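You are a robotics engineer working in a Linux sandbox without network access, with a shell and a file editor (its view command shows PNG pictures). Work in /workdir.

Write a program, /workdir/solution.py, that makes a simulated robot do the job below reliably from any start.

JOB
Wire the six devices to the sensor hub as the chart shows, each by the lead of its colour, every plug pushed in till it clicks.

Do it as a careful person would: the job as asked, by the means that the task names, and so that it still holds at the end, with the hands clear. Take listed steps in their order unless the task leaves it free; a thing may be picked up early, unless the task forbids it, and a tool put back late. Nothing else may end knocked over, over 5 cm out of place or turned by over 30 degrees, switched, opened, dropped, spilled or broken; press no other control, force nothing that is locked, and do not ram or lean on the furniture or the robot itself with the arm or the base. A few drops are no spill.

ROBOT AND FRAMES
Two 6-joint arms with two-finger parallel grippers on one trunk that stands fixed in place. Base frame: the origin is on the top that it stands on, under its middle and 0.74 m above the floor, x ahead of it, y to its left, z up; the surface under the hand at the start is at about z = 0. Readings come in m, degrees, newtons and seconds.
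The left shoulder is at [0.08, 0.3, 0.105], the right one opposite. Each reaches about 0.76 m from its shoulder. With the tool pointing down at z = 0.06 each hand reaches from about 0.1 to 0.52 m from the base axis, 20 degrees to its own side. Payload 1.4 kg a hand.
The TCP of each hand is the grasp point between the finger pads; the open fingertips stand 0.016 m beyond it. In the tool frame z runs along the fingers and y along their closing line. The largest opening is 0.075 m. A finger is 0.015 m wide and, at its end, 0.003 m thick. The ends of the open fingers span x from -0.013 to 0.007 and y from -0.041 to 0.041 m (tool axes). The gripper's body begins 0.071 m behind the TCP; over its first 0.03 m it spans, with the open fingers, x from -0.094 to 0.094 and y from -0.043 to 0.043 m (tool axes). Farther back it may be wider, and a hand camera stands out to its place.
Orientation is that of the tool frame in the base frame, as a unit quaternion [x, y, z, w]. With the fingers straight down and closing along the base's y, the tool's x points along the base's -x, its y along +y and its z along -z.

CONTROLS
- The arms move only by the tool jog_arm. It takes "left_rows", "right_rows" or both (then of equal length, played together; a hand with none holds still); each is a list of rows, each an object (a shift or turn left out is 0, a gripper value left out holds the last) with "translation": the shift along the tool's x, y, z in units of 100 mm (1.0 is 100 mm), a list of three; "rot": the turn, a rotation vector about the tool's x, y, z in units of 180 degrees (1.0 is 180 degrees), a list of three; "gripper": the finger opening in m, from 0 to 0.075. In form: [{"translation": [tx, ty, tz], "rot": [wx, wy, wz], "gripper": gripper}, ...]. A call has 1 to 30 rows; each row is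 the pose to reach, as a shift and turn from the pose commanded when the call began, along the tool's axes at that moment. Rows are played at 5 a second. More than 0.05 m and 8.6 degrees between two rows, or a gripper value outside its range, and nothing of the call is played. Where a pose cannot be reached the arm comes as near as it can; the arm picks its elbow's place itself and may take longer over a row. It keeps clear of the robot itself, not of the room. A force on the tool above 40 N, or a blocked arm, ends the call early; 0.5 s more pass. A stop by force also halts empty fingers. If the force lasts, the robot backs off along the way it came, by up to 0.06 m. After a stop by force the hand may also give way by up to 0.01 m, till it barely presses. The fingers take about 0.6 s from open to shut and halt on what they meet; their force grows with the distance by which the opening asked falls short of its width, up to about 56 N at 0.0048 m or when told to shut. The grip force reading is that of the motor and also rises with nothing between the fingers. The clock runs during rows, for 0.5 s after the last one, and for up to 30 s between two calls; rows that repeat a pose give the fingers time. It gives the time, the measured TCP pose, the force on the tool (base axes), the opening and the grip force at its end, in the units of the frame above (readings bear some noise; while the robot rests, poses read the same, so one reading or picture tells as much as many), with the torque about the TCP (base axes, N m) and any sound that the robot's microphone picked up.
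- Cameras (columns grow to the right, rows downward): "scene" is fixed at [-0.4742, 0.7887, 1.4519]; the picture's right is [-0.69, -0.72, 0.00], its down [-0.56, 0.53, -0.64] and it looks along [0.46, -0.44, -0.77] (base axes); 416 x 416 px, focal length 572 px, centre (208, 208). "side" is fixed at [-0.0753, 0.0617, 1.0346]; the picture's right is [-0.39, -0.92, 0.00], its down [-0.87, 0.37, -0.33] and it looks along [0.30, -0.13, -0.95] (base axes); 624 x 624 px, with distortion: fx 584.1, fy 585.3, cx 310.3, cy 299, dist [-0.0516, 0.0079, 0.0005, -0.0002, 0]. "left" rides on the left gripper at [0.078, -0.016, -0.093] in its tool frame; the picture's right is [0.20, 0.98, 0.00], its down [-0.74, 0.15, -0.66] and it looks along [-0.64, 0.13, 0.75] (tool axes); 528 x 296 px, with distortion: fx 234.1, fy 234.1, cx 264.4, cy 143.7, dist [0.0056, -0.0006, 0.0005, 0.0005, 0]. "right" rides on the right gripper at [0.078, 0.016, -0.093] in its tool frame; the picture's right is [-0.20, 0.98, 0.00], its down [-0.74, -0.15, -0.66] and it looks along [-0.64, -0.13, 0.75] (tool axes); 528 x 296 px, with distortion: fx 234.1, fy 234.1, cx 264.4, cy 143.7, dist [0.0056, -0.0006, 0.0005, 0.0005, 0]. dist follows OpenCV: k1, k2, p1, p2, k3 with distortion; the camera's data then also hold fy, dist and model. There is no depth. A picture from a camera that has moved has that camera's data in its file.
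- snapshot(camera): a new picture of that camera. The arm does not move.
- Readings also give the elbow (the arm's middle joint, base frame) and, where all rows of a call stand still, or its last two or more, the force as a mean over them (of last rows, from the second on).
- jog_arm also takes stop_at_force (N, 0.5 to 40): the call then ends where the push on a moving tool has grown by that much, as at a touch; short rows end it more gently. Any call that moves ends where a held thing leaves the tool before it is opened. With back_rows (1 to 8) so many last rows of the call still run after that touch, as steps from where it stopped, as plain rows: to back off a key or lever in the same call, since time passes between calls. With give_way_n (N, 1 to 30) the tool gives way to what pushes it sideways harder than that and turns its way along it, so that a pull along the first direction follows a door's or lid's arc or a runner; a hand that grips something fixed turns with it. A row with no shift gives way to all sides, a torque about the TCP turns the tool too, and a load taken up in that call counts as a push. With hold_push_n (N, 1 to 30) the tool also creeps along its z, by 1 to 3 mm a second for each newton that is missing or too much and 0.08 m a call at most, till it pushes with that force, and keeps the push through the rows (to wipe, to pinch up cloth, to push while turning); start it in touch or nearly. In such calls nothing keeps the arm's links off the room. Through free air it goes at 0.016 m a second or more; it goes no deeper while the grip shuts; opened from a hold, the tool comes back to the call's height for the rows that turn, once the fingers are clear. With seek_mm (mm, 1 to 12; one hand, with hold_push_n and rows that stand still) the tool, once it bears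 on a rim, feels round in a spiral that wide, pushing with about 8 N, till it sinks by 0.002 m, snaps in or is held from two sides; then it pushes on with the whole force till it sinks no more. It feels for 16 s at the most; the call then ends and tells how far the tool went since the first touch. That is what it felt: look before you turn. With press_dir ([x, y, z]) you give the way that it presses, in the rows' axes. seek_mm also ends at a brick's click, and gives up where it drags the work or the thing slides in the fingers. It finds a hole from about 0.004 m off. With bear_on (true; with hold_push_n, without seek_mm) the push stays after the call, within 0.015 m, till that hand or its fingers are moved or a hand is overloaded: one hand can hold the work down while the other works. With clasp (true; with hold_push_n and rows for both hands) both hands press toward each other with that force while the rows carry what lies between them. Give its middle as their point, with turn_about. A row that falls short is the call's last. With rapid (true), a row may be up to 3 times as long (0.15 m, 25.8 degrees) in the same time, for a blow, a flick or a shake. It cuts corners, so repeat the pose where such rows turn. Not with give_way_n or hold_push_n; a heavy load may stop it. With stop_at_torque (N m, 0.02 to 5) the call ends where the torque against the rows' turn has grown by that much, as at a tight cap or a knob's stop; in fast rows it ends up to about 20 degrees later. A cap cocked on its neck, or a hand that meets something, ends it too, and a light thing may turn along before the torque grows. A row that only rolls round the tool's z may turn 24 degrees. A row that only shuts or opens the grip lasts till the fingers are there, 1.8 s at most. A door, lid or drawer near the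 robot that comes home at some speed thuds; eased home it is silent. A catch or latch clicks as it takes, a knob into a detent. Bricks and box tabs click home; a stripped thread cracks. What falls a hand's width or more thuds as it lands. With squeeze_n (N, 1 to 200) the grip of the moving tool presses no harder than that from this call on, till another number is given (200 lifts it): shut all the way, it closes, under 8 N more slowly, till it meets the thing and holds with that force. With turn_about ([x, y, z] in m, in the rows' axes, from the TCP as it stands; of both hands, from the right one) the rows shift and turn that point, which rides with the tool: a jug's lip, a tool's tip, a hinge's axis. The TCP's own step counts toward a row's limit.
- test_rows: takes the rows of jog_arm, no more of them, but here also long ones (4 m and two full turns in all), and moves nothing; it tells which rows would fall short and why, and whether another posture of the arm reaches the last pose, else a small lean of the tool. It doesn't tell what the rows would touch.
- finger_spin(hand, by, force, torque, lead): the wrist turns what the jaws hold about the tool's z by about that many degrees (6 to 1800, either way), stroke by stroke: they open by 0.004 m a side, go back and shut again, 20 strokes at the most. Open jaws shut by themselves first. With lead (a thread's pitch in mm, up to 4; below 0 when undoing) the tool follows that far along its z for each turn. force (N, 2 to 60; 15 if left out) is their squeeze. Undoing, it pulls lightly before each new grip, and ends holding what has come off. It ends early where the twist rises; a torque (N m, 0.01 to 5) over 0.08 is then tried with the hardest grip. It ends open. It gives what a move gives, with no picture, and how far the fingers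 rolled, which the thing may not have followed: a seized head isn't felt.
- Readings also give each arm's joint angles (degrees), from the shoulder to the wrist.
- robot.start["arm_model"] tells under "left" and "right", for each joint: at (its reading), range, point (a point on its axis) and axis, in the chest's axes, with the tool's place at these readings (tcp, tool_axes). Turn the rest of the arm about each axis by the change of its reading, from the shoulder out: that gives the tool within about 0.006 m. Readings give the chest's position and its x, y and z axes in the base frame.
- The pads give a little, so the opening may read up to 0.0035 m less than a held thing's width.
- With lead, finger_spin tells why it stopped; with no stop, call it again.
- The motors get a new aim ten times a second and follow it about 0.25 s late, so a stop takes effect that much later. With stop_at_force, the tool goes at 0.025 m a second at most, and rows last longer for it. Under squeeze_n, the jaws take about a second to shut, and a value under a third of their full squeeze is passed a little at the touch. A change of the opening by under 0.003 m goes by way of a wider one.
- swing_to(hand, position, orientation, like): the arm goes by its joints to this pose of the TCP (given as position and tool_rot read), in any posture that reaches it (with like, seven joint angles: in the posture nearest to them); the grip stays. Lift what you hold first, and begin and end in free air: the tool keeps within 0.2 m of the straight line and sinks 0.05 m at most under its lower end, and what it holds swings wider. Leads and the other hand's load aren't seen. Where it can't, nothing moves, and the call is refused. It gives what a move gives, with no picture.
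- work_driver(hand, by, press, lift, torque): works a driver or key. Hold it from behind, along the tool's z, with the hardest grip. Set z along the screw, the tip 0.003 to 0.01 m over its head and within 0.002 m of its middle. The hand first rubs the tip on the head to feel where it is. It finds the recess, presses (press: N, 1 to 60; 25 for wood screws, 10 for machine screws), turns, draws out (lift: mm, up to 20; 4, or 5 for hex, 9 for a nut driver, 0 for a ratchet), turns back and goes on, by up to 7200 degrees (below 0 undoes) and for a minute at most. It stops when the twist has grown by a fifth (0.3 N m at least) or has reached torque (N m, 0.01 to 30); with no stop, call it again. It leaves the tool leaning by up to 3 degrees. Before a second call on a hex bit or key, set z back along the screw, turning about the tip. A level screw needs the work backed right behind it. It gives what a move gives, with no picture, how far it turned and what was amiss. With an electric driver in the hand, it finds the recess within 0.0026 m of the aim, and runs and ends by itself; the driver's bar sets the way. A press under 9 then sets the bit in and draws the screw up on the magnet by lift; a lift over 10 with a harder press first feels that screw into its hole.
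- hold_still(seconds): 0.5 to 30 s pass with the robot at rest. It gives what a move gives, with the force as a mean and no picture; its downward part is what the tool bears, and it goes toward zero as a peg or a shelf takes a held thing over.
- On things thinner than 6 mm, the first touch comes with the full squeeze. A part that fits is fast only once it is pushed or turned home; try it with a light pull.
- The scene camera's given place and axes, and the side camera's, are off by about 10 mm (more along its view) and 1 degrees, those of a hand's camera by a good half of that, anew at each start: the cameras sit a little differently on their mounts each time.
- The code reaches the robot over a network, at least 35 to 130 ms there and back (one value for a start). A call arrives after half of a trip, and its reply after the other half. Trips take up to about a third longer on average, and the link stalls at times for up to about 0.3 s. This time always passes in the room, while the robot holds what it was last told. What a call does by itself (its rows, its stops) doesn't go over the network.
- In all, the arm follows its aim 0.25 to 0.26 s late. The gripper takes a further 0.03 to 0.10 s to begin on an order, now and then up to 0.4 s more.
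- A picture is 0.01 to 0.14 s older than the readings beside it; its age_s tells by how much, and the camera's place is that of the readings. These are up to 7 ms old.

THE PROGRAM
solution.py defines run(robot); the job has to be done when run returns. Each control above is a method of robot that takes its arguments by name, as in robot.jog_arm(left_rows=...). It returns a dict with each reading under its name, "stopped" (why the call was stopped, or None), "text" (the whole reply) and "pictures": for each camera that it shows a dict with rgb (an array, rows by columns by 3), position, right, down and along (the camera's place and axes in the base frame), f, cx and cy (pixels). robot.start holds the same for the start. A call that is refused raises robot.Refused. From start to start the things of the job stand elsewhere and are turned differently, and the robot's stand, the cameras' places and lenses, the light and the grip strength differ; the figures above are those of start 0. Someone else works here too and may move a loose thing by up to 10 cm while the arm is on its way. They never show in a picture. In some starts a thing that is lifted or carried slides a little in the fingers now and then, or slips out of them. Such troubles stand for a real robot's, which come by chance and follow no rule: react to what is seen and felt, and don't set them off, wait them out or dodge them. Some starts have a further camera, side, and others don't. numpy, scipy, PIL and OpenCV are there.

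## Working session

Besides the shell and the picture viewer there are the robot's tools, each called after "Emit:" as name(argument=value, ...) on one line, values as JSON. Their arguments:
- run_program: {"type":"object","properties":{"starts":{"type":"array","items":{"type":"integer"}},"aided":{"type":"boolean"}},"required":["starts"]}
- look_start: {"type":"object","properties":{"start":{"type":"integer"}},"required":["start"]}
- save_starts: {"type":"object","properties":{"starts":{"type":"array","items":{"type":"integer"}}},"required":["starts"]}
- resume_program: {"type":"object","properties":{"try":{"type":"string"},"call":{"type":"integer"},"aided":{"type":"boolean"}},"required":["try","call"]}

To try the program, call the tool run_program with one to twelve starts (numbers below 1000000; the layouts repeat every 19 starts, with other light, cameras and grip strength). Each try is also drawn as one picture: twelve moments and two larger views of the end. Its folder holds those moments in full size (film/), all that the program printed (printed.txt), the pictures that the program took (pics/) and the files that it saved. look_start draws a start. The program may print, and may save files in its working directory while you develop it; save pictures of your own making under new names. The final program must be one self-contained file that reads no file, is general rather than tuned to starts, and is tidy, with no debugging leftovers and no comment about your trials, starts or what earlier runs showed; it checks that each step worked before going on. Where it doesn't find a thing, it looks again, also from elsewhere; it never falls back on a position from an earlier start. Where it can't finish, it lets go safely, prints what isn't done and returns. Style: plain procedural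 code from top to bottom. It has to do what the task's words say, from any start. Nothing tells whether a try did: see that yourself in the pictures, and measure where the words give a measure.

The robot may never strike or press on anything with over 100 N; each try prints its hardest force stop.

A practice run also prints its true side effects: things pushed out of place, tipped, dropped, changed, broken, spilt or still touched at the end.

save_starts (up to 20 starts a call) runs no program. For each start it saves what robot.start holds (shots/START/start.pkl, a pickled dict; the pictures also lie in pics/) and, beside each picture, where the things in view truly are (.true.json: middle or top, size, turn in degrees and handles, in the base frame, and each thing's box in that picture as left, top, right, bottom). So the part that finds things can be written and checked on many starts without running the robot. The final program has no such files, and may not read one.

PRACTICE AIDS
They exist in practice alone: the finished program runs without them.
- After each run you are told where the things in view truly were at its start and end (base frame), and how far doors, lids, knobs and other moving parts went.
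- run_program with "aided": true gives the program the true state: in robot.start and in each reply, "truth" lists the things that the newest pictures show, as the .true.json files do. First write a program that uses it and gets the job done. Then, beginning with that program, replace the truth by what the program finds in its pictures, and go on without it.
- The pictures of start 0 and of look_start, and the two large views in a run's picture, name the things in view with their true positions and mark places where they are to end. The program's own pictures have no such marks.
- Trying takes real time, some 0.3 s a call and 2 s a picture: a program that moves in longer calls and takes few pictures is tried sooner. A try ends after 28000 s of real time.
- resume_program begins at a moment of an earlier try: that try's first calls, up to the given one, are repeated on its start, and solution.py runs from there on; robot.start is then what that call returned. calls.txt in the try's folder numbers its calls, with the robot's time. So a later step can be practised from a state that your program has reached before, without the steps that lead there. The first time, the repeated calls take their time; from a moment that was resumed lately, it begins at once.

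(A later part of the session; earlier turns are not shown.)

```bash
cd /workdir && ls && wc -l src/*.py
```

```text
a1.py
a2.py
a3.py
a4.py
a5.py
al.py
al2.py
al3.py
al4.py
am.py
b2.py
ba1.pkl
ba1.py
ba13.pkl
ba2.pkl
ba2.py
ba3.py
ba6.pkl
ba8.pkl
ba_common.py
br.py
build.py
c1.py
c2.py
c3.py
c4.py
cal1.pkl
cal13.pkl
cal2.pkl
cal6.pkl
cal8.pkl
det1.pkl
det13.pkl
det2.pkl
det6.pkl
det8.pkl
dev_tail.py
devlib.py
devlib2.py
ed.py
f1.py
f2.py
g1.py
g2.py
g3.py
kin.py
lib.py
mv.py
o1.txt
o2.txt
old_p6_v1.txt
pics
runs
shots
show.py
solution.py
src
src_v015
src_v022
start0
t1.py
t10.py
t11.py
t12.py
t2.py
t3.py
t4.py
t5.py
t6.py
t7.pkl
t7.py
t8.py
t9.py
util.py
v
vis.py
vis2.py
x1.py
x2.py
  132 src/p1_head.py
  239 src/p2_arm.py
  227 src/p3_see.py
  151 src/p4_plugs.py
   82 src/p5_chart.py
  581 src/p6_job.py
 1412 total
```

```bash
cd /workdir && cat src/p6_job.py
```

```text
# ---------------------------------------------------------------- looking round

def take_turn(job, arm):
    """Get the other arm out of this one's way."""
    if job['working'] not in (None, arm['name']):
        park(job, job['arms'][job['working']])
    job['working'] = arm['name']


def look_from(job, arm, viewpoint):
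    """Add the view from a viewpoint to the views of the rail and the chart, if the arm gets there."""
    back, aside, z, yaw, tilt, roll = viewpoint
    side = arm['side']
    goal = pose([job['rail'][0] - back, job['rail'][1] + side * aside, z], attitude(side * yaw, tilt, side * roll))
    take_turn(job, arm)
    if strain(arm, goal) < 1 and travel(job, arm, goal, pace=0.04):
        job['views'].append(look(job, arm))
        sight_sockets(job, job['views'][-1])


def bend_of(plug):
    """Roughly where the lead that lies behind a loose plug turns round."""
    return placed(plug, [-0.2, 0, 0])


def note_plugs(job, view, wanted=None):
    """Update where the loose plugs lie by a view from above. Gives those of the wanted colour."""
    result = []
    for colour, known in job['loose'].items():
        fits = find_plugs(job, view, colour)[:len(known)] if known else []
        seen = [plug for plug, miss in fits if miss < 0.2 or (colour == wanted and plug is fits[0][0])]
        dbg('search', colour=colour, plugs=fits) if colour == wanted else 0
        if seen and colour not in job['bends']:
            job['bends'][colour] = np.mean([bend_of(plug) for plug in seen], 0)
            known[:] = [seen[0].copy() for _ in known]
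        if seen:
            gaps = np.array([[(plug - other)[:3, 3] for other in known] for plug in seen])
            for i, k in zip(*linear_sum_assignment((gaps ** 2).sum(2))):
                known[k] = seen[i]
        if colour == wanted:
            result = seen
    return result


def survey(job, arm):
    """Find the rail, calibrate the arm and its camera on it, and note where the leads lie."""
    take_turn(job, arm)
    for x, y, z in ((0.28, 0.10, 0.16), (0.26, 0.02, 0.13), (0.25, 0.18, 0.2), (0.32, 0.06, 0.14)):
        if move(job, arm, [pose([x, arm['side'] * y, z], attitude(tilt=35))], pace=0.04):
            view = look(job, arm)
            if sight_sockets(job, view, afresh=True):
                job['views'].append(view)
                break
    else:
        return False
    for viewpoint in SURVEY_VIEWS:
        look_from(job, arm, viewpoint)
    views = [view for view in job['views'] if view['arm'] is arm]
    if not find_fingertips(arm, views):
        return False
    calibrate(job)
    for view in views:
        view['hand'] = hand_mask(arm, view['gap'])
    for view in views[-2:]:
        note_plugs(job, study(job, view))
    return True


def look_down(job, x, y):
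    """A view from above on a spot of the table, by whichever arm gets there, or None."""
    goal = pose([np.clip(x - 0.02, 0.22, job['rail'][0] - 0.07), y, 0.135], attitude(tilt=5))
    for arm in sorted(job['arms'].values(), key=lambda arm: (max(strain(arm, goal), 0.65), arm['name'] != job['working'])):
        if strain(arm, goal) < 0.95:
            take_turn(job, arm)
            arm['opening'] = WIDE
            if travel(job, arm, goal, pace=0.04):
                view = look(job, arm)
                sight_sockets(job, view)
                return study(job, view)
    return None


def search(job, colour, start):
    """Look down on a lead, first about start: (view, its loose plugs), or None."""
    sweep = [np.array([job['rail'][0] - back, y]) for back in (0.05, 0.19) for y in np.linspace(-0.5, 0.5, 7)]
    for spot in [start] + sorted(sweep, key=lambda spot: np.linalg.norm(spot - start)):
        view = look_down(job, *spot)
        plugs = note_plugs(job, view, colour) if view else []
        if plugs:
            return view, plugs
    return None


# ---------------------------------------------------------------- picking up

def clearance(job, tool, gap):
    """How far the hand at this pose stays from the hub and the devices."""
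    fingers = [finger_corners(gap, side).reshape(-1, 3) for side in (1, -1)]
    x, y, z = (placed(tool, np.vstack([*fingers, GRIPPER_BODY, CAMERA_BODY])) - [*job['rail'][:2], 0]).T
    top = np.where(np.abs(y) < 0.14, HUB_TOP, np.where(np.abs(y) < 0.32, DEVICE_TOP, TOWER_TOP))
    return np.maximum(-x, z - top).min()


def has_room(job, arm, tool, limit=0.95):
    """Whether the arm can come down to a pose, clear of the rail, its own body and its joints' ends."""
    return (clearance(job, tool, NARROW) > 3 * MM
            and all(strain(arm, pose([0, 0, up]) @ tool) < limit for up in (0, LOW)))


def gripping_pose(plug, yaw=0, tilt=GRIP_TILT, along=0):
    """Where the tool grips a plug, from behind unless yaw is 180, with its fingertips just off the table."""
    axes = attitude(yaw, tilt)
    tool = plug @ pose([along - GRIP_BACK, 0, 0] - axes @ PAD, axes)
    return pose([0, 0, max(0, TIP_CLEARANCE - placed(tool, FINGER_ENDS)[:, 2].min())]) @ tool


def clutter(views, poses, colour, along, opening):
    """How much of other cables and plugs is where the fingers would come down.

    The views are one from above and one from behind, each with the plug's pose in it.
    """
    half = opening / MM / 2 + 4
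    grid = np.mgrid[-9:9.1:2, -half:half + 0.1:2, 3:44:2].reshape(3, -1).T * MM
    grid[:, 0] += along - GRIP_BACK - 0.3 * grid[:, 2] * (grid[:, 0] < 0)
    shown = []
    for view, plug in zip(views, poses):
        points, origin = placed(level([*plug[:2, 3], 0], yaw_of(plug)), grid), view['eye'][:3, 3]
        pixels = project(view['arm']['lens'], view['eye'], points)[None]
        rays = (points - origin) / np.linalg.norm(points - origin, axis=1, keepdims=True)
        own = {'grey': outline_distance(rays, origin, plug, PLUG_METAL) < 2.5 * MM}
        own[colour] = outline_distance(rays, origin, plug, np.vstack([PLUG_SLEEVE, PLUG_METAL, OWN_CABLE])) < 2.5 * MM
        seen = []
        for other in COLOURS:
            if view is views[0]:
                shade = view['maps'][other] * (view['table'] if other == 'grey' else ~view['hand'])
            else:
                shade = np.maximum(view['maps'][other], view['hand'])
            seen.append(sample(shade.astype(np.float32), pixels)[0] * (1 - own.get(other, 0)) > 0.6)
        shown.append(seen)
    return np.all(shown, 0).any(0).sum()


def choose_grip(job, colour, plug, socket):
    """How to take a plug: (arm, grip, where along it there is room, whether it can go straight to the socket)."""
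    for along in sorted({min(entry[0], 0) for entry in ENTRIES}, reverse=True):
        options = []
        for arm, grip in itertools.product(job['arms'].values(), GRIPS):
            tool = gripping_pose(plug, *grip, along)
            if has_room(job, arm, tool):
                onward = best_roll(job, arm, socket, np.linalg.inv(tool) @ plug)[1] if grip == GRIPS[0] else 2
                cost = (strain(arm, tool) + min(onward, 2) + grip[0] / 180 + 0.2 * (arm['side'] * (socket - 5.5) > 0)
                        + job['tried'][colour].count((arm['name'], grip)))
                options.append((cost, arm, grip, along, onward < 1.1))
        if options:
            return min(options, key=lambda option: option[0])[1:]
    return None


def choose_entry(job, arm, views, poses, colour, grip, foremost):
    """Where along a plug the fingers come down, and how wide, so as to catch no other cable."""
    costs = {}
    for along, opening, bother in ENTRIES:
        if along == foremost or (min(along, 0) <= foremost and has_room(job, arm, gripping_pose(poses[0], *grip, along))):
            costs[along, opening] = (bother + clutter(views, poses, colour, along, opening)
                                     + 45 * job['tried'][colour].count(along))
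    entry = min(costs, key=costs.get)
    dbg('note', s='E' + ','.join('%d' % cost for cost in costs.values()) + '>%.0f' % (entry[0] / MM))
    job['tried'][colour].append(entry[0])
    return entry


def held_pose(job, view, colour, held, spread):
    """The pose in tool axes of the plug in the hand, corrected by a view if that shows it well."""
    tool = study(job, view)['eye'] @ np.linalg.inv(view['arm']['mount'])
    plug, miss = fit_plug([view], colour, tool @ held, spread)
    dbg('held', colour=colour, plug=plug, miss=miss, held=np.linalg.inv(tool) @ plug, guess=held, carried=spread is CARRIED_SPREAD)
    return np.linalg.inv(tool) @ plug if miss < 0.12 and colour != 'grey' else held


def is_snagged(view, colour, held):
    """Whether another cable runs between the fingers, so that no line across the plug's back is all its own colour."""
    aside, up = np.meshgrid(np.arange(-4.5, 4.6, 0.5) * MM, np.arange(-2, 8.1, 0.5) * MM)
    points = placed(held, np.dstack([np.full_like(up, PLUG_SLEEVE[-1, 0]), aside, up]))
    own = ~view['vivid'] if colour == 'grey' else view['maps'][colour] > 0.3
    lines = sample(own.astype(np.float32), project(view['arm']['lens'], view['arm']['mount'], points)) > 0.5
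    return np.sort(lines.mean(1))[-3:].mean() < 0.83


def holding(arm):
    return 0.011 < arm['gap'] < 0.0145


def refined(plug, near):
    """A lying plug by two fits. The one from above knows its place along, the near one the rest."""
    pitch = np.arcsin(near[2, 0]) + 2 * DEG
    pitch *= abs(pitch) > 6 * DEG
    flat = level([*near[:2, 3], PLUG_RADIUS + PLUG_FOOT * abs(pitch)], yaw_of(near))
    return flat @ pose([(plug - flat)[:3, 3] @ flat[:3, 0], 0, 0], turned([0, -pitch, 0]))


def close_on(job, arm, plug, grip, along, opening):
    """Come down at along from a plug's middle, slide back to the middle if ahead of it, and shut the fingers."""
    entry, goal = gripping_pose(plug, *grip, along), gripping_pose(plug, *grip, min(along, 0))
    arm['opening'] = opening
    if not move(job, arm, [pose([0, 0, HOVER]) @ entry, pose([0, 0, 9 * MM]) @ entry], pace=0.012, rest=2):
        return
    if along > 0:
        move(job, arm, [pose([0, 0, 2 * MM]) @ entry], pace=0.005, rest=0, touching=True)
        set_fingers(job, arm, NARROW)
        move(job, arm, [pose([0, 0, 3 * MM]) @ goal], pace=0.006, rest=2)
    opening = arm['opening']
    for lift in (0, 1.5 * MM, 3 * MM):
        move(job, arm, [pose([0, 0, lift]) @ goal], pace=0.005, rest=1, touching=True)
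        if np.linalg.norm((hand_pose(arm) - goal)[:3, 3]) > 7 * MM or set_fingers(job, arm, 0):
            return
        arm['opening'] = opening


def draw_back(job, arm, plug):
    """Draw a plug that is held by its tail backward from under what lies on it, as far as there is room."""
    tool, back = pose([0, 0, 4 * MM]) @ hand_pose(arm), -turned([0, 0, yaw_of(plug)])[:, 0]
    goals = [pose(back * length) @ tool for length in (0.04, 0.025, 0.012)]
    dbg('note', s='drag')
    move(job, arm, [tool] + [goal for goal in goals if has_room(job, arm, goal)][:1], pace=0.008, rest=0, touching=True)


def pick_up(job, arm, colour, plug, grip, foremost, overview):
    """Grip a lying plug and lift it: (its pose in tool axes, whether it is held by its body), or None."""
    take_turn(job, arm)
    arm['opening'] = NARROW
    if not travel(job, arm, pose([0, 0, HOVER]) @ gripping_pose(plug, *grip, foremost)):
        job['tried'][colour].append((arm['name'], grip))
        return None
    view, result = study(job, look(job, arm)), None
    near, miss = fit_plug([view], colour, level([*plug[:2, 3], PLUG_RADIUS], yaw_of(plug)), HOVER_SPREAD)
    dbg('hover', colour=colour, plug=near, miss=miss, guess=plug)
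    if 0.5 < miss < np.inf or (miss < 0.2 and np.linalg.norm((near - plug)[:3, 3]) > 0.018):
        job['tried'][colour].append('moved')
        if job['tried'][colour].count('moved') < 3:
            return None
    along, opening = choose_entry(job, arm, (overview, view), (plug, near if miss < 0.3 else plug), colour, grip, foremost)
    plug = refined(plug, near) if miss < 0.12 else plug
    close_on(job, arm, plug, grip, along, opening)
    held = np.linalg.inv(gripping_pose(plug, *grip, min(along, 0))) @ plug
    if holding(arm) and along >= 0:
        held[[0, 2], 3] = (np.linalg.inv(hand_pose(arm)) @ plug)[[0, 2], 3]
        view = look(job, arm)
        result = held_pose(job, view, colour, held, GRIPPED_SPREAD), True
        if grip[0] == 0 and is_snagged(view, colour, result[0]) and job['tried'][colour].count('snagged') < 4:
            dbg('note', s='SNAGGED')
            job['tried'][colour].append('snagged')
            result = None
    elif 0.001 < arm['gap'] < 0.0145 and arm['opening'] == 0 and along < 0:
        draw_back(job, arm, plug)
        result = held, False
    dbg('grip', gap=arm['gap'], ok=result is not None, held=result and result[0], arm=arm['name'], colour=colour)
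    if result is None:
        set_fingers(job, arm, NARROW)
    move(job, arm, [pose([0, 0, HOVER]) @ hand_pose(arm)], pace=0.015, rest=0)
    return result


# ---------------------------------------------------------------- laying down

def choose_spot(job, arm, colour, held, socket):
    """A free spot near the plug in the hand, where an arm can take it up again for its socket."""
    def cost(spot):
        taut = max(np.linalg.norm(spot[:3, 3] - anchor) - 0.22, 0) if anchor is not None else 0
        return (sum(covers(course, spot) for course in courses) + 4 * np.linalg.norm((spot - now)[:2, 3])
                + 20 * taut + 0.6 * abs(yaw_of(spot)))

    def is_handy(spot):
        turns = [spot @ level([0, 0, 0], yaw * DEG) for yaw in (-20, 0, 20)]
        return any(all(has_room(job, taker, gripping_pose(turn), 0.9) for turn in turns) for taker in takers)

    now, twin = hand_pose(arm) @ held, sum(job['wiring'][colour]) - socket
    anchor = socket_points(job['rail'])[twin] if twin in job['filled'] else None
    courses = [cable_course(job, other, moves_of(job, other)) for other in COLOURS if other != colour]
    courses += [plug[None, :2, 3] for plug in job['loose'][colour] + job['laid'][colour]]
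    usual = np.linalg.inv(gripping_pose(pose([0, 0, PLUG_RADIUS]))) @ pose([0, 0, PLUG_RADIUS])
    takers = [taker for taker in job['arms'].values() if best_roll(job, taker, socket, usual)[1] < 1.1]
    spots = [level([job['rail'][0] - back, now[1, 3] + aside, PLUG_RADIUS + 2 * MM], yaw_of(now) * turn)
             for back in (0.07, 0.1, 0.13, 0.16) for aside in np.arange(-0.3, 0.301, 0.02) for turn in (0, 0.3, 0.6, 1)]
    fallback = None
    for spot in sorted(spots, key=cost)[:250]:
        if has_room(job, arm, spot @ np.linalg.inv(held), 0.88):
            if is_handy(spot):
                return spot
            fallback = spot if fallback is None else fallback
    return level([*now[:2, 3], PLUG_RADIUS + 2 * MM], yaw_of(now)) if fallback is None else fallback


def put_down(job, arm, colour, held, socket):
    """Lay the plug in the hand on the table, coming forward so that its cable trails behind it. Gives its pose."""
    spot = choose_spot(job, arm, colour, held, socket)
    goal = spot @ np.linalg.inv(held)
< truncated 35 characters >0]) @ goal
    behind = behind if has_room(job, arm, behind) else goal
    high = pose([0, 0, 0.13 if abs(yaw_of(spot) - yaw_of(hand_pose(arm) @ held)) > 25 * DEG else HOVER]) @ behind
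    if travel(job, arm, high if strain(arm, high) < 0.95 else pose([0, 0, HOVER]) @ behind, rest=0):
        move(job, arm, [pose([0, 0, 0.025]) @ behind, pose([0, 0, 5 * MM]) @ goal, goal], pace=0.012, rest=1, touching=True)
    dbg('note', s='down(%.0f,%.0f,%.0f)' % (spot[0, 3] / MM, spot[1, 3] / MM, yaw_of(spot) / DEG))
    set_fingers(job, arm, NARROW)
    place = hand_pose(arm) @ held
    move(job, arm, [pose([0, 0, HOVER]) @ hand_pose(arm)], pace=0.02, rest=0)
    job['laid'][colour].append(place)
    job['tried'][colour] = []
    return place


# ---------------------------------------------------------------- plugging in

def plugging_pose(job, socket, held, roll, depth, shift=(0, 0)):
    """Where the tool holds the pin's end that deep in a socket."""
    frame = socket_frame(job, socket) @ pose([depth - PIN_END, *shift], turned([roll * DEG, 0, 0]))
    return frame @ np.linalg.inv(held)


def best_roll(job, arm, socket, held):
    """The roll about the plug's axis that suits the arm best at a socket, and what it costs."""
    costs = {roll: strain(arm, plugging_pose(job, socket, held, roll, PIN_DEPTH + 0.02)) + abs(roll) / 150
             for roll in range(-30, 31, 10)}
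    roll = min(costs, key=costs.get)
    return roll, costs[roll]


def carry_over(job, arm, twin, lane):
    """Take the plug in the hand to y = lane so high that its cable, fast in socket twin, clears the table."""
    start, anchor = hand_pose(arm)[:3, 3], socket_points(job['rail'])[twin] + [-0.02, 0, 0.01]
    goals = [pose(start + [0, 0, 0.05], hand_pose(arm)[:3, :3])]
    for y, rise in ((start[1], 72), ((start[1] + lane) / 2, 80), (lane, 72), (lane, 45), (lane, 20)):
        reach = np.sqrt(max(TETHER ** 2 - (y - anchor[1]) ** 2, 0.12 ** 2))
        place = [anchor[0] - min(reach * np.cos(rise * DEG), 0.18), y, anchor[2] + reach * np.sin(rise * DEG)]
        goal = pose(place, attitude(tilt=GRIP_TILT + 130 * max(place[2] - 0.1, 0)))
        if strain(arm, goal) < 0.8:
            goals.append(goal)
    dbg('note', s='arch%d' % len(goals))
    move(job, arm, goals, rest=0)


def take_aim(job, arm, colour, socket, held, side):
    """Hold the plug to one side of its socket and look at both: (its pose in the hand, the socket's shifts)."""
    goal = plugging_pose(job, socket, held, best_roll(job, arm, socket, held)[0], 0)
    stands = [pose([-back, aside * 38 * MM, 22 * MM]) @ goal for aside in (side, -side) for back in (0.045, 0.03)]
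    stand = min(stands, key=lambda stand: max(strain(arm, stand), 0.9))
    if not travel(job, arm, stand) or not holding(arm):
        return held, []
    view = look(job, arm)
    shifts = [shift[1:] for seen, shift in sight_sockets(job, view).items() if seen == socket]
    return held_pose(job, view, colour, held, CARRIED_SPREAD), shifts


def push_home(job, arm, socket, held, shift, face):
    """Line the plug up, feel for the socket from just before depth face, and push till it clicks.

    Gives None if it clicked. If not, it draws back and gives the depth where the pin met the face.
    """
    def at(depth):
        return plugging_pose(job, socket, held, roll, depth, shift)

    def pin_depth():
        return (placed(hand_pose(arm), pin) - frame[:3, 3]) @ frame[:3, 0]

    roll, frame = best_roll(job, arm, socket, held)[0], socket_frame(job, socket)
    pin, before = placed(held, [PIN_END, 0, 0]), at(face - 22 * MM)
    if not (move(job, arm, [pose([0, 0, 12 * MM]) @ before, before], pace=0.015, rest=0)
            and settle(job, arm, at(face - 8 * MM)) and holding(arm)):
        return face
    dbg('extra', n=look(job, arm) and 0)
    dbg('lined', socket=socket, tip=placed(hand_pose(arm), pin), target=frame[:3, 3], plug=hand_pose(arm) @ held, roll=roll)
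    job['heard'], slack = '', face - 8 * MM - pin_depth()
    for depth in face + np.arange(1, 23, 3) * MM:
        going = move(job, arm, [at(depth)], pace=0.004, rest=1, touching=True)
        dbg('step', depth=depth, read=pin_depth(), tip=placed(hand_pose(arm), pin) - frame[:3, 3])
        if not going or depth - pin_depth() > max(slack, 0) + 2.5 * MM:
            break
    face = pin_depth()
    for force, least in PUSHES:
        if not going or 'snap' in job['heard'] or pin_depth() < face + least:
            break
        going = (lean_on(job, arm, at(pin_depth() + 2 * MM), pin, frame[:3, 0] * force)
                 and (force < 15 or keeps_pushing(job, arm)))
        dbg('push', force=force, tip=placed(hand_pose(arm), pin) - frame[:3, 3], heard=job['heard'], last=False)
    lean_on(job, arm, pose(-3 * MM * frame[:3, 0]) @ hand_pose(arm), pin, np.zeros(3))
    dbg('pushed', heard=job['heard'])
    if 'snap' in job['heard'] and 'pop' not in job['heard']:
        return None
    move(job, arm, [at(face - 20 * MM)], pace=0.008, rest=0, touching=True)
    return np.clip(face - 2 * MM, -6 * MM, 12 * MM)


def plug_in(job, arm, colour, socket, held):
    """Seat the plug in the hand in a socket and let go of it. False with the plug still held, or lost."""
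    face, shifts, side = 0, [], np.sign(hand_pose(arm)[1, 3] - socket_points(job['rail'])[socket, 1])
    for k, step in enumerate(AIMS):
        if k in (0, 1, 4):
            held, seen = take_aim(job, arm, colour, socket, held, side)
            shifts, side = shifts + seen, -side
        shift = np.mean(shifts, 0) if shifts else np.zeros(2)
        if not holding(arm):
            break
        face = push_home(job, arm, socket, held, shift + step, face)
        if face is None:
            set_fingers(job, arm, 0.022)
            move(job, arm, [hand_pose(arm) @ pose([0, 0, -0.04])], pace=0.012, rest=0)
            return True
    return False


def connect(job, colour, place, socket):
    """Try to put the loose plug that lies nearest to place into a socket. True if it clicked."""
    planned = far_socket(job, colour)
    found = search(job, colour, place[:2, 3])
    if found is None or far_socket(job, colour) not in (None, planned, socket):
        return False
    view, plugs = found
    plug = min(plugs, key=lambda plug: np.linalg.norm((plug - place)[:3, 3]))
    dbg('choice', colour=colour, socket=socket, plug=plug)
    choice = choose_grip(job, colour, plug, socket)
    if choice is None:
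        dbg('note', s='NO GRIP')
        return False
    arm, grip, foremost, direct = choice
    dbg('note', s='%s%s' % (arm['name'][0], '' if direct else grip))
    picked = pick_up(job, arm, colour, plug, grip, foremost, view)
    if picked is None:
        return False
    held, firm = picked
    job['loose'][colour] = [other for other in job['loose'][colour] if other is not plug]
    if direct and firm:
        twin, lane = sum(job['wiring'][colour]) - socket, socket_points(job['rail'])[socket, 1]
        if twin in job['filled'] and any(passes(plug, lane, other) for others in job['loose'].values() for other in others):
            carry_over(job, arm, twin, lane)
        if plug_in(job, arm, colour, socket, held):
            job['filled'][socket], job['tried'][colour], job['laid'][colour] = colour, [], []
            dbg('filled', colour=colour, socket=socket)
            return True
    job['loose'][colour].append(put_down(job, arm, colour, held, socket) if arm['gap'] > 0.001 else hand_pose(arm) @ held)
    return False


# ---------------------------------------------------------------- the order of work

def passes(plug, lane, other):
    """Whether a plug that is taken to y = lane draws its cable across another."""
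    return min(plug[1, 3], lane) < other[1, 3] < max(plug[1, 3], lane)


def far_socket(job, colour):
    """The socket to fill first if another lead has dragged this one off, or None.

    The two may be hooked together, and the long way to that socket pulls this one free.
    """
    if len(job['loose'][colour]) == 2 and colour in job['bends']:
        for socket in job['wiring'][colour]:
            point = socket_points(job['rail'])[socket]
            now = max(np.linalg.norm(bend_of(plug) - point) for plug in job['loose'][colour])
            if now > max(np.linalg.norm(job['bends'][colour] - point) + 0.11, 0.45):
                return socket
    return None


def moves_of(job, colour):
    """A lead's remaining moves as (plug, socket), the shortest first. The other end then creeps outward."""
    plugs, lanes = job['loose'][colour], socket_points(job['rail'])[:, 1]
    sockets = [socket for socket in job['wiring'][colour] if socket not in job['filled']]
    if len(plugs) < 2:
        return list(zip(plugs, sockets))
    far = far_socket(job, colour)
    k, socket = min(itertools.product((0, 1), sockets if far is None else [far]),
                    key=lambda pair: abs(plugs[pair[0]][1, 3] - lanes[pair[1]]))
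    outward = np.sign((plugs[1 - k] - plugs[k])[1, 3])
    twin = pose([0.015, 0.03 * outward, 0]) @ plugs[1 - k] @ level([0, 0, 0], 25 * DEG * outward)
    return [(plugs[k], socket), (twin, sum(sockets) - socket)]


def cable_course(job, colour, moves):
    """Points (x, y) along a lead while these moves of it are still to be made."""
    share = np.linspace(0, 1, 40)[:, None]
    seats = [socket_points(job['rail'])[socket, :2] - [0.02, 0]
             for socket in job['wiring'][colour] if socket not in [move[1] for move in moves]]
    if not moves:
        span = seats[1] - seats[0]
        depth = 0.03 + 0.43 * np.sqrt(max(0.38 ** 2 - span @ span, 0))
        return seats[0] + span * (1 - np.cos(share * np.pi)) / 2 - np.sin(share * np.pi) ** 0.6 * [depth, 0]
    strands = [placed(plug, share * [-0.2, 0, 0])[:, :2] for plug, _ in moves]
    strands += [seat + share * [-0.22, 0] + share ** 2 * [0, 0.8 * (strands[0][-1, 1] - seat[1])] for seat in seats]
    return np.vstack(strands)


def covers(course, plug):
    """Near 1 if a cable's course runs over a plug, near 0 if it stays well away."""
    body = placed(plug, [[-0.02, 0, 0], [0, 0, 0], [0.015, 0, 0]])[:, :2]
    return np.exp(-(np.linalg.norm(course[:, None] - body, axis=2).min() / 0.03) ** 2)


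def hindrance(job, colour, move, first, other, rest):
    """How much another lead, with the moves rest still to be made, hinders a move of this one."""
    lanes, (plug, socket) = socket_points(job['rail'])[:, 1], move
    low, high = np.sort(lanes[list(job['wiring'][other])])
    cost = covers(cable_course(job, other, rest), plug) * (0.7 if rest else 1 + (high - low > 0.25))
    swept = 1.5 if first and abs(plug[1, 3] - lanes[socket]) > 0.15 else 0.2
    cost += sum(swept * passes(plug, lanes[socket], loose) + 0.01 * (lanes[goal] > lanes[socket]) for loose, goal in rest)
    # Leads that end far apart cannot both be plugged in once they are hooked together.
    if abs(lanes[list(job['wiring'][colour])].mean() - (low + high) / 2) > 0.22:
        touching = np.linalg.norm(job['bends'].get(colour, 9) - job['bends'].get(other, 0)) < 0.12
        cost += 2 * (first and touching and len(rest) == 1) + 2 * (not rest and low < plug[1, 3] < high)
    return cost


def best_order(job):
    """All remaining moves as (colour, plug, socket), in the order in which the leads hinder each other least."""
    leads = [(colour, moves_of(job, colour)) for colour in COLOURS]
    costs = {(i, k, j, done): hindrance(job, colour, move, k < len(moves) - 1, other, others[done:])
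             for i, (colour, moves) in enumerate(leads) for k, move in enumerate(moves)
             for j, (other, others) in enumerate(leads) if j != i for done in range(len(others) + 1)}
    best = {}
    for state in itertools.product(*(range(len(moves), -1, -1) for _, moves in leads)):
        options = []
        for i, (colour, moves) in enumerate(leads):
            if state[i] < len(moves):
                cost, order = best[(*state[:i], state[i] + 1, *state[i + 1:])]
                cost += sum(costs[i, state[i], j, done] for j, done in enumerate(state) if j != i)
                options.append((cost, [(colour, *moves[state[i]])] + order))
        best[state] = min(options, key=lambda option: option[0], default=(0, []))
    dbg('plan', cost=best[state][0], order=[move[0][0] + str(move[2]) for move in best[state][1]])
    return best[state][1]


# ---------------------------------------------------------------- the job

def inspect(job):
    """Look along the rail and strike off the sockets that are seen to be empty."""
    job['pops'] = 0
    for arm in job['arms'].values():
        take_turn(job, arm)
        arm['opening'] = WIDE
        for aside in (0.06, 0.2, 0.33):
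            place = [job['rail'][0] - 0.11, job['rail'][1] + arm['side'] * aside, 0.11]
            if travel(job, arm, pose(place, attitude(tilt=25)), pace=0.04):
                for socket in empty_sockets(job, look(job, arm)):
                    dbg('note', s='EMPTY%d' % socket) if socket in job['filled'] else 0
                    if socket in job['filled']:
                        job['loose'][job['filled'].pop(socket)].append(socket_frame(job, socket) @ pose([-0.06, 0, 0]))


def wire_up(job):
    setbacks = dict.fromkeys(COLOURS, 0)
    while any(job['loose'].values()):
        colour, plug, socket = min(best_order(job), key=lambda move: setbacks[move[0]] // 5)
        if setbacks[colour] >= PATIENCE:
            break
        dbg('checkpoint')
        setbacks[colour] += not connect(job, colour, plug, socket)
        if job['pops'] or not any(job['loose'].values()):
            inspect(job)
    for colour, plugs in job['loose'].items():
        if plugs:
            print(f'Not done: the {colour} lead is not plugged in at both ends.')


def run(robot):
    job = {'robot': robot, 'arms': {name: make_arm(robot.start, name) for name in ('left', 'right')},
           'rail': np.r_[0.45, 0, SOCKET_HEIGHT, np.zeros(2 + len(SOCKET_PLACES))],
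           'loose': {colour: [pose([0.33, 0, 0]), pose([0.33, 0, 0])] for colour in COLOURS},
           'tried': {colour: [] for colour in COLOURS}, 'laid': {colour: [] for colour in COLOURS},
           'views': [], 'sightings': [], 'bends': {}, 'filled': {}, 'heard': '', 'pops': 0, 'working': None}
    dbg('job', job=job)
    for arm in job['arms'].values():
        move(job, arm, [pose([0.28, arm['side'] * 0.34, 0.18], attitude(tilt=8))], pace=0.04, rest=0)
    if not all(survey(job, arm) or survey(job, arm) for arm in reversed(job['arms'].values())):
        print('Not done: the sockets were not found, so nothing is wired.')
        return
    job['wiring'] = read_chart(job)
    dbg('note', s='' if job['wiring'] == {'yellow': (3, 1), 'grey': (4, 0), 'blue': (5, 9), 'orange': (6, 2), 'purple': (7, 11), 'green': (8, 10)} else 'CHART WRONG')
    if job['wiring'] is None:
        print('Not done: the chart could not be read, so nothing is wired.')
    else:
        wire_up(job)
    for arm in job['arms'].values():
        park(job, arm)
```

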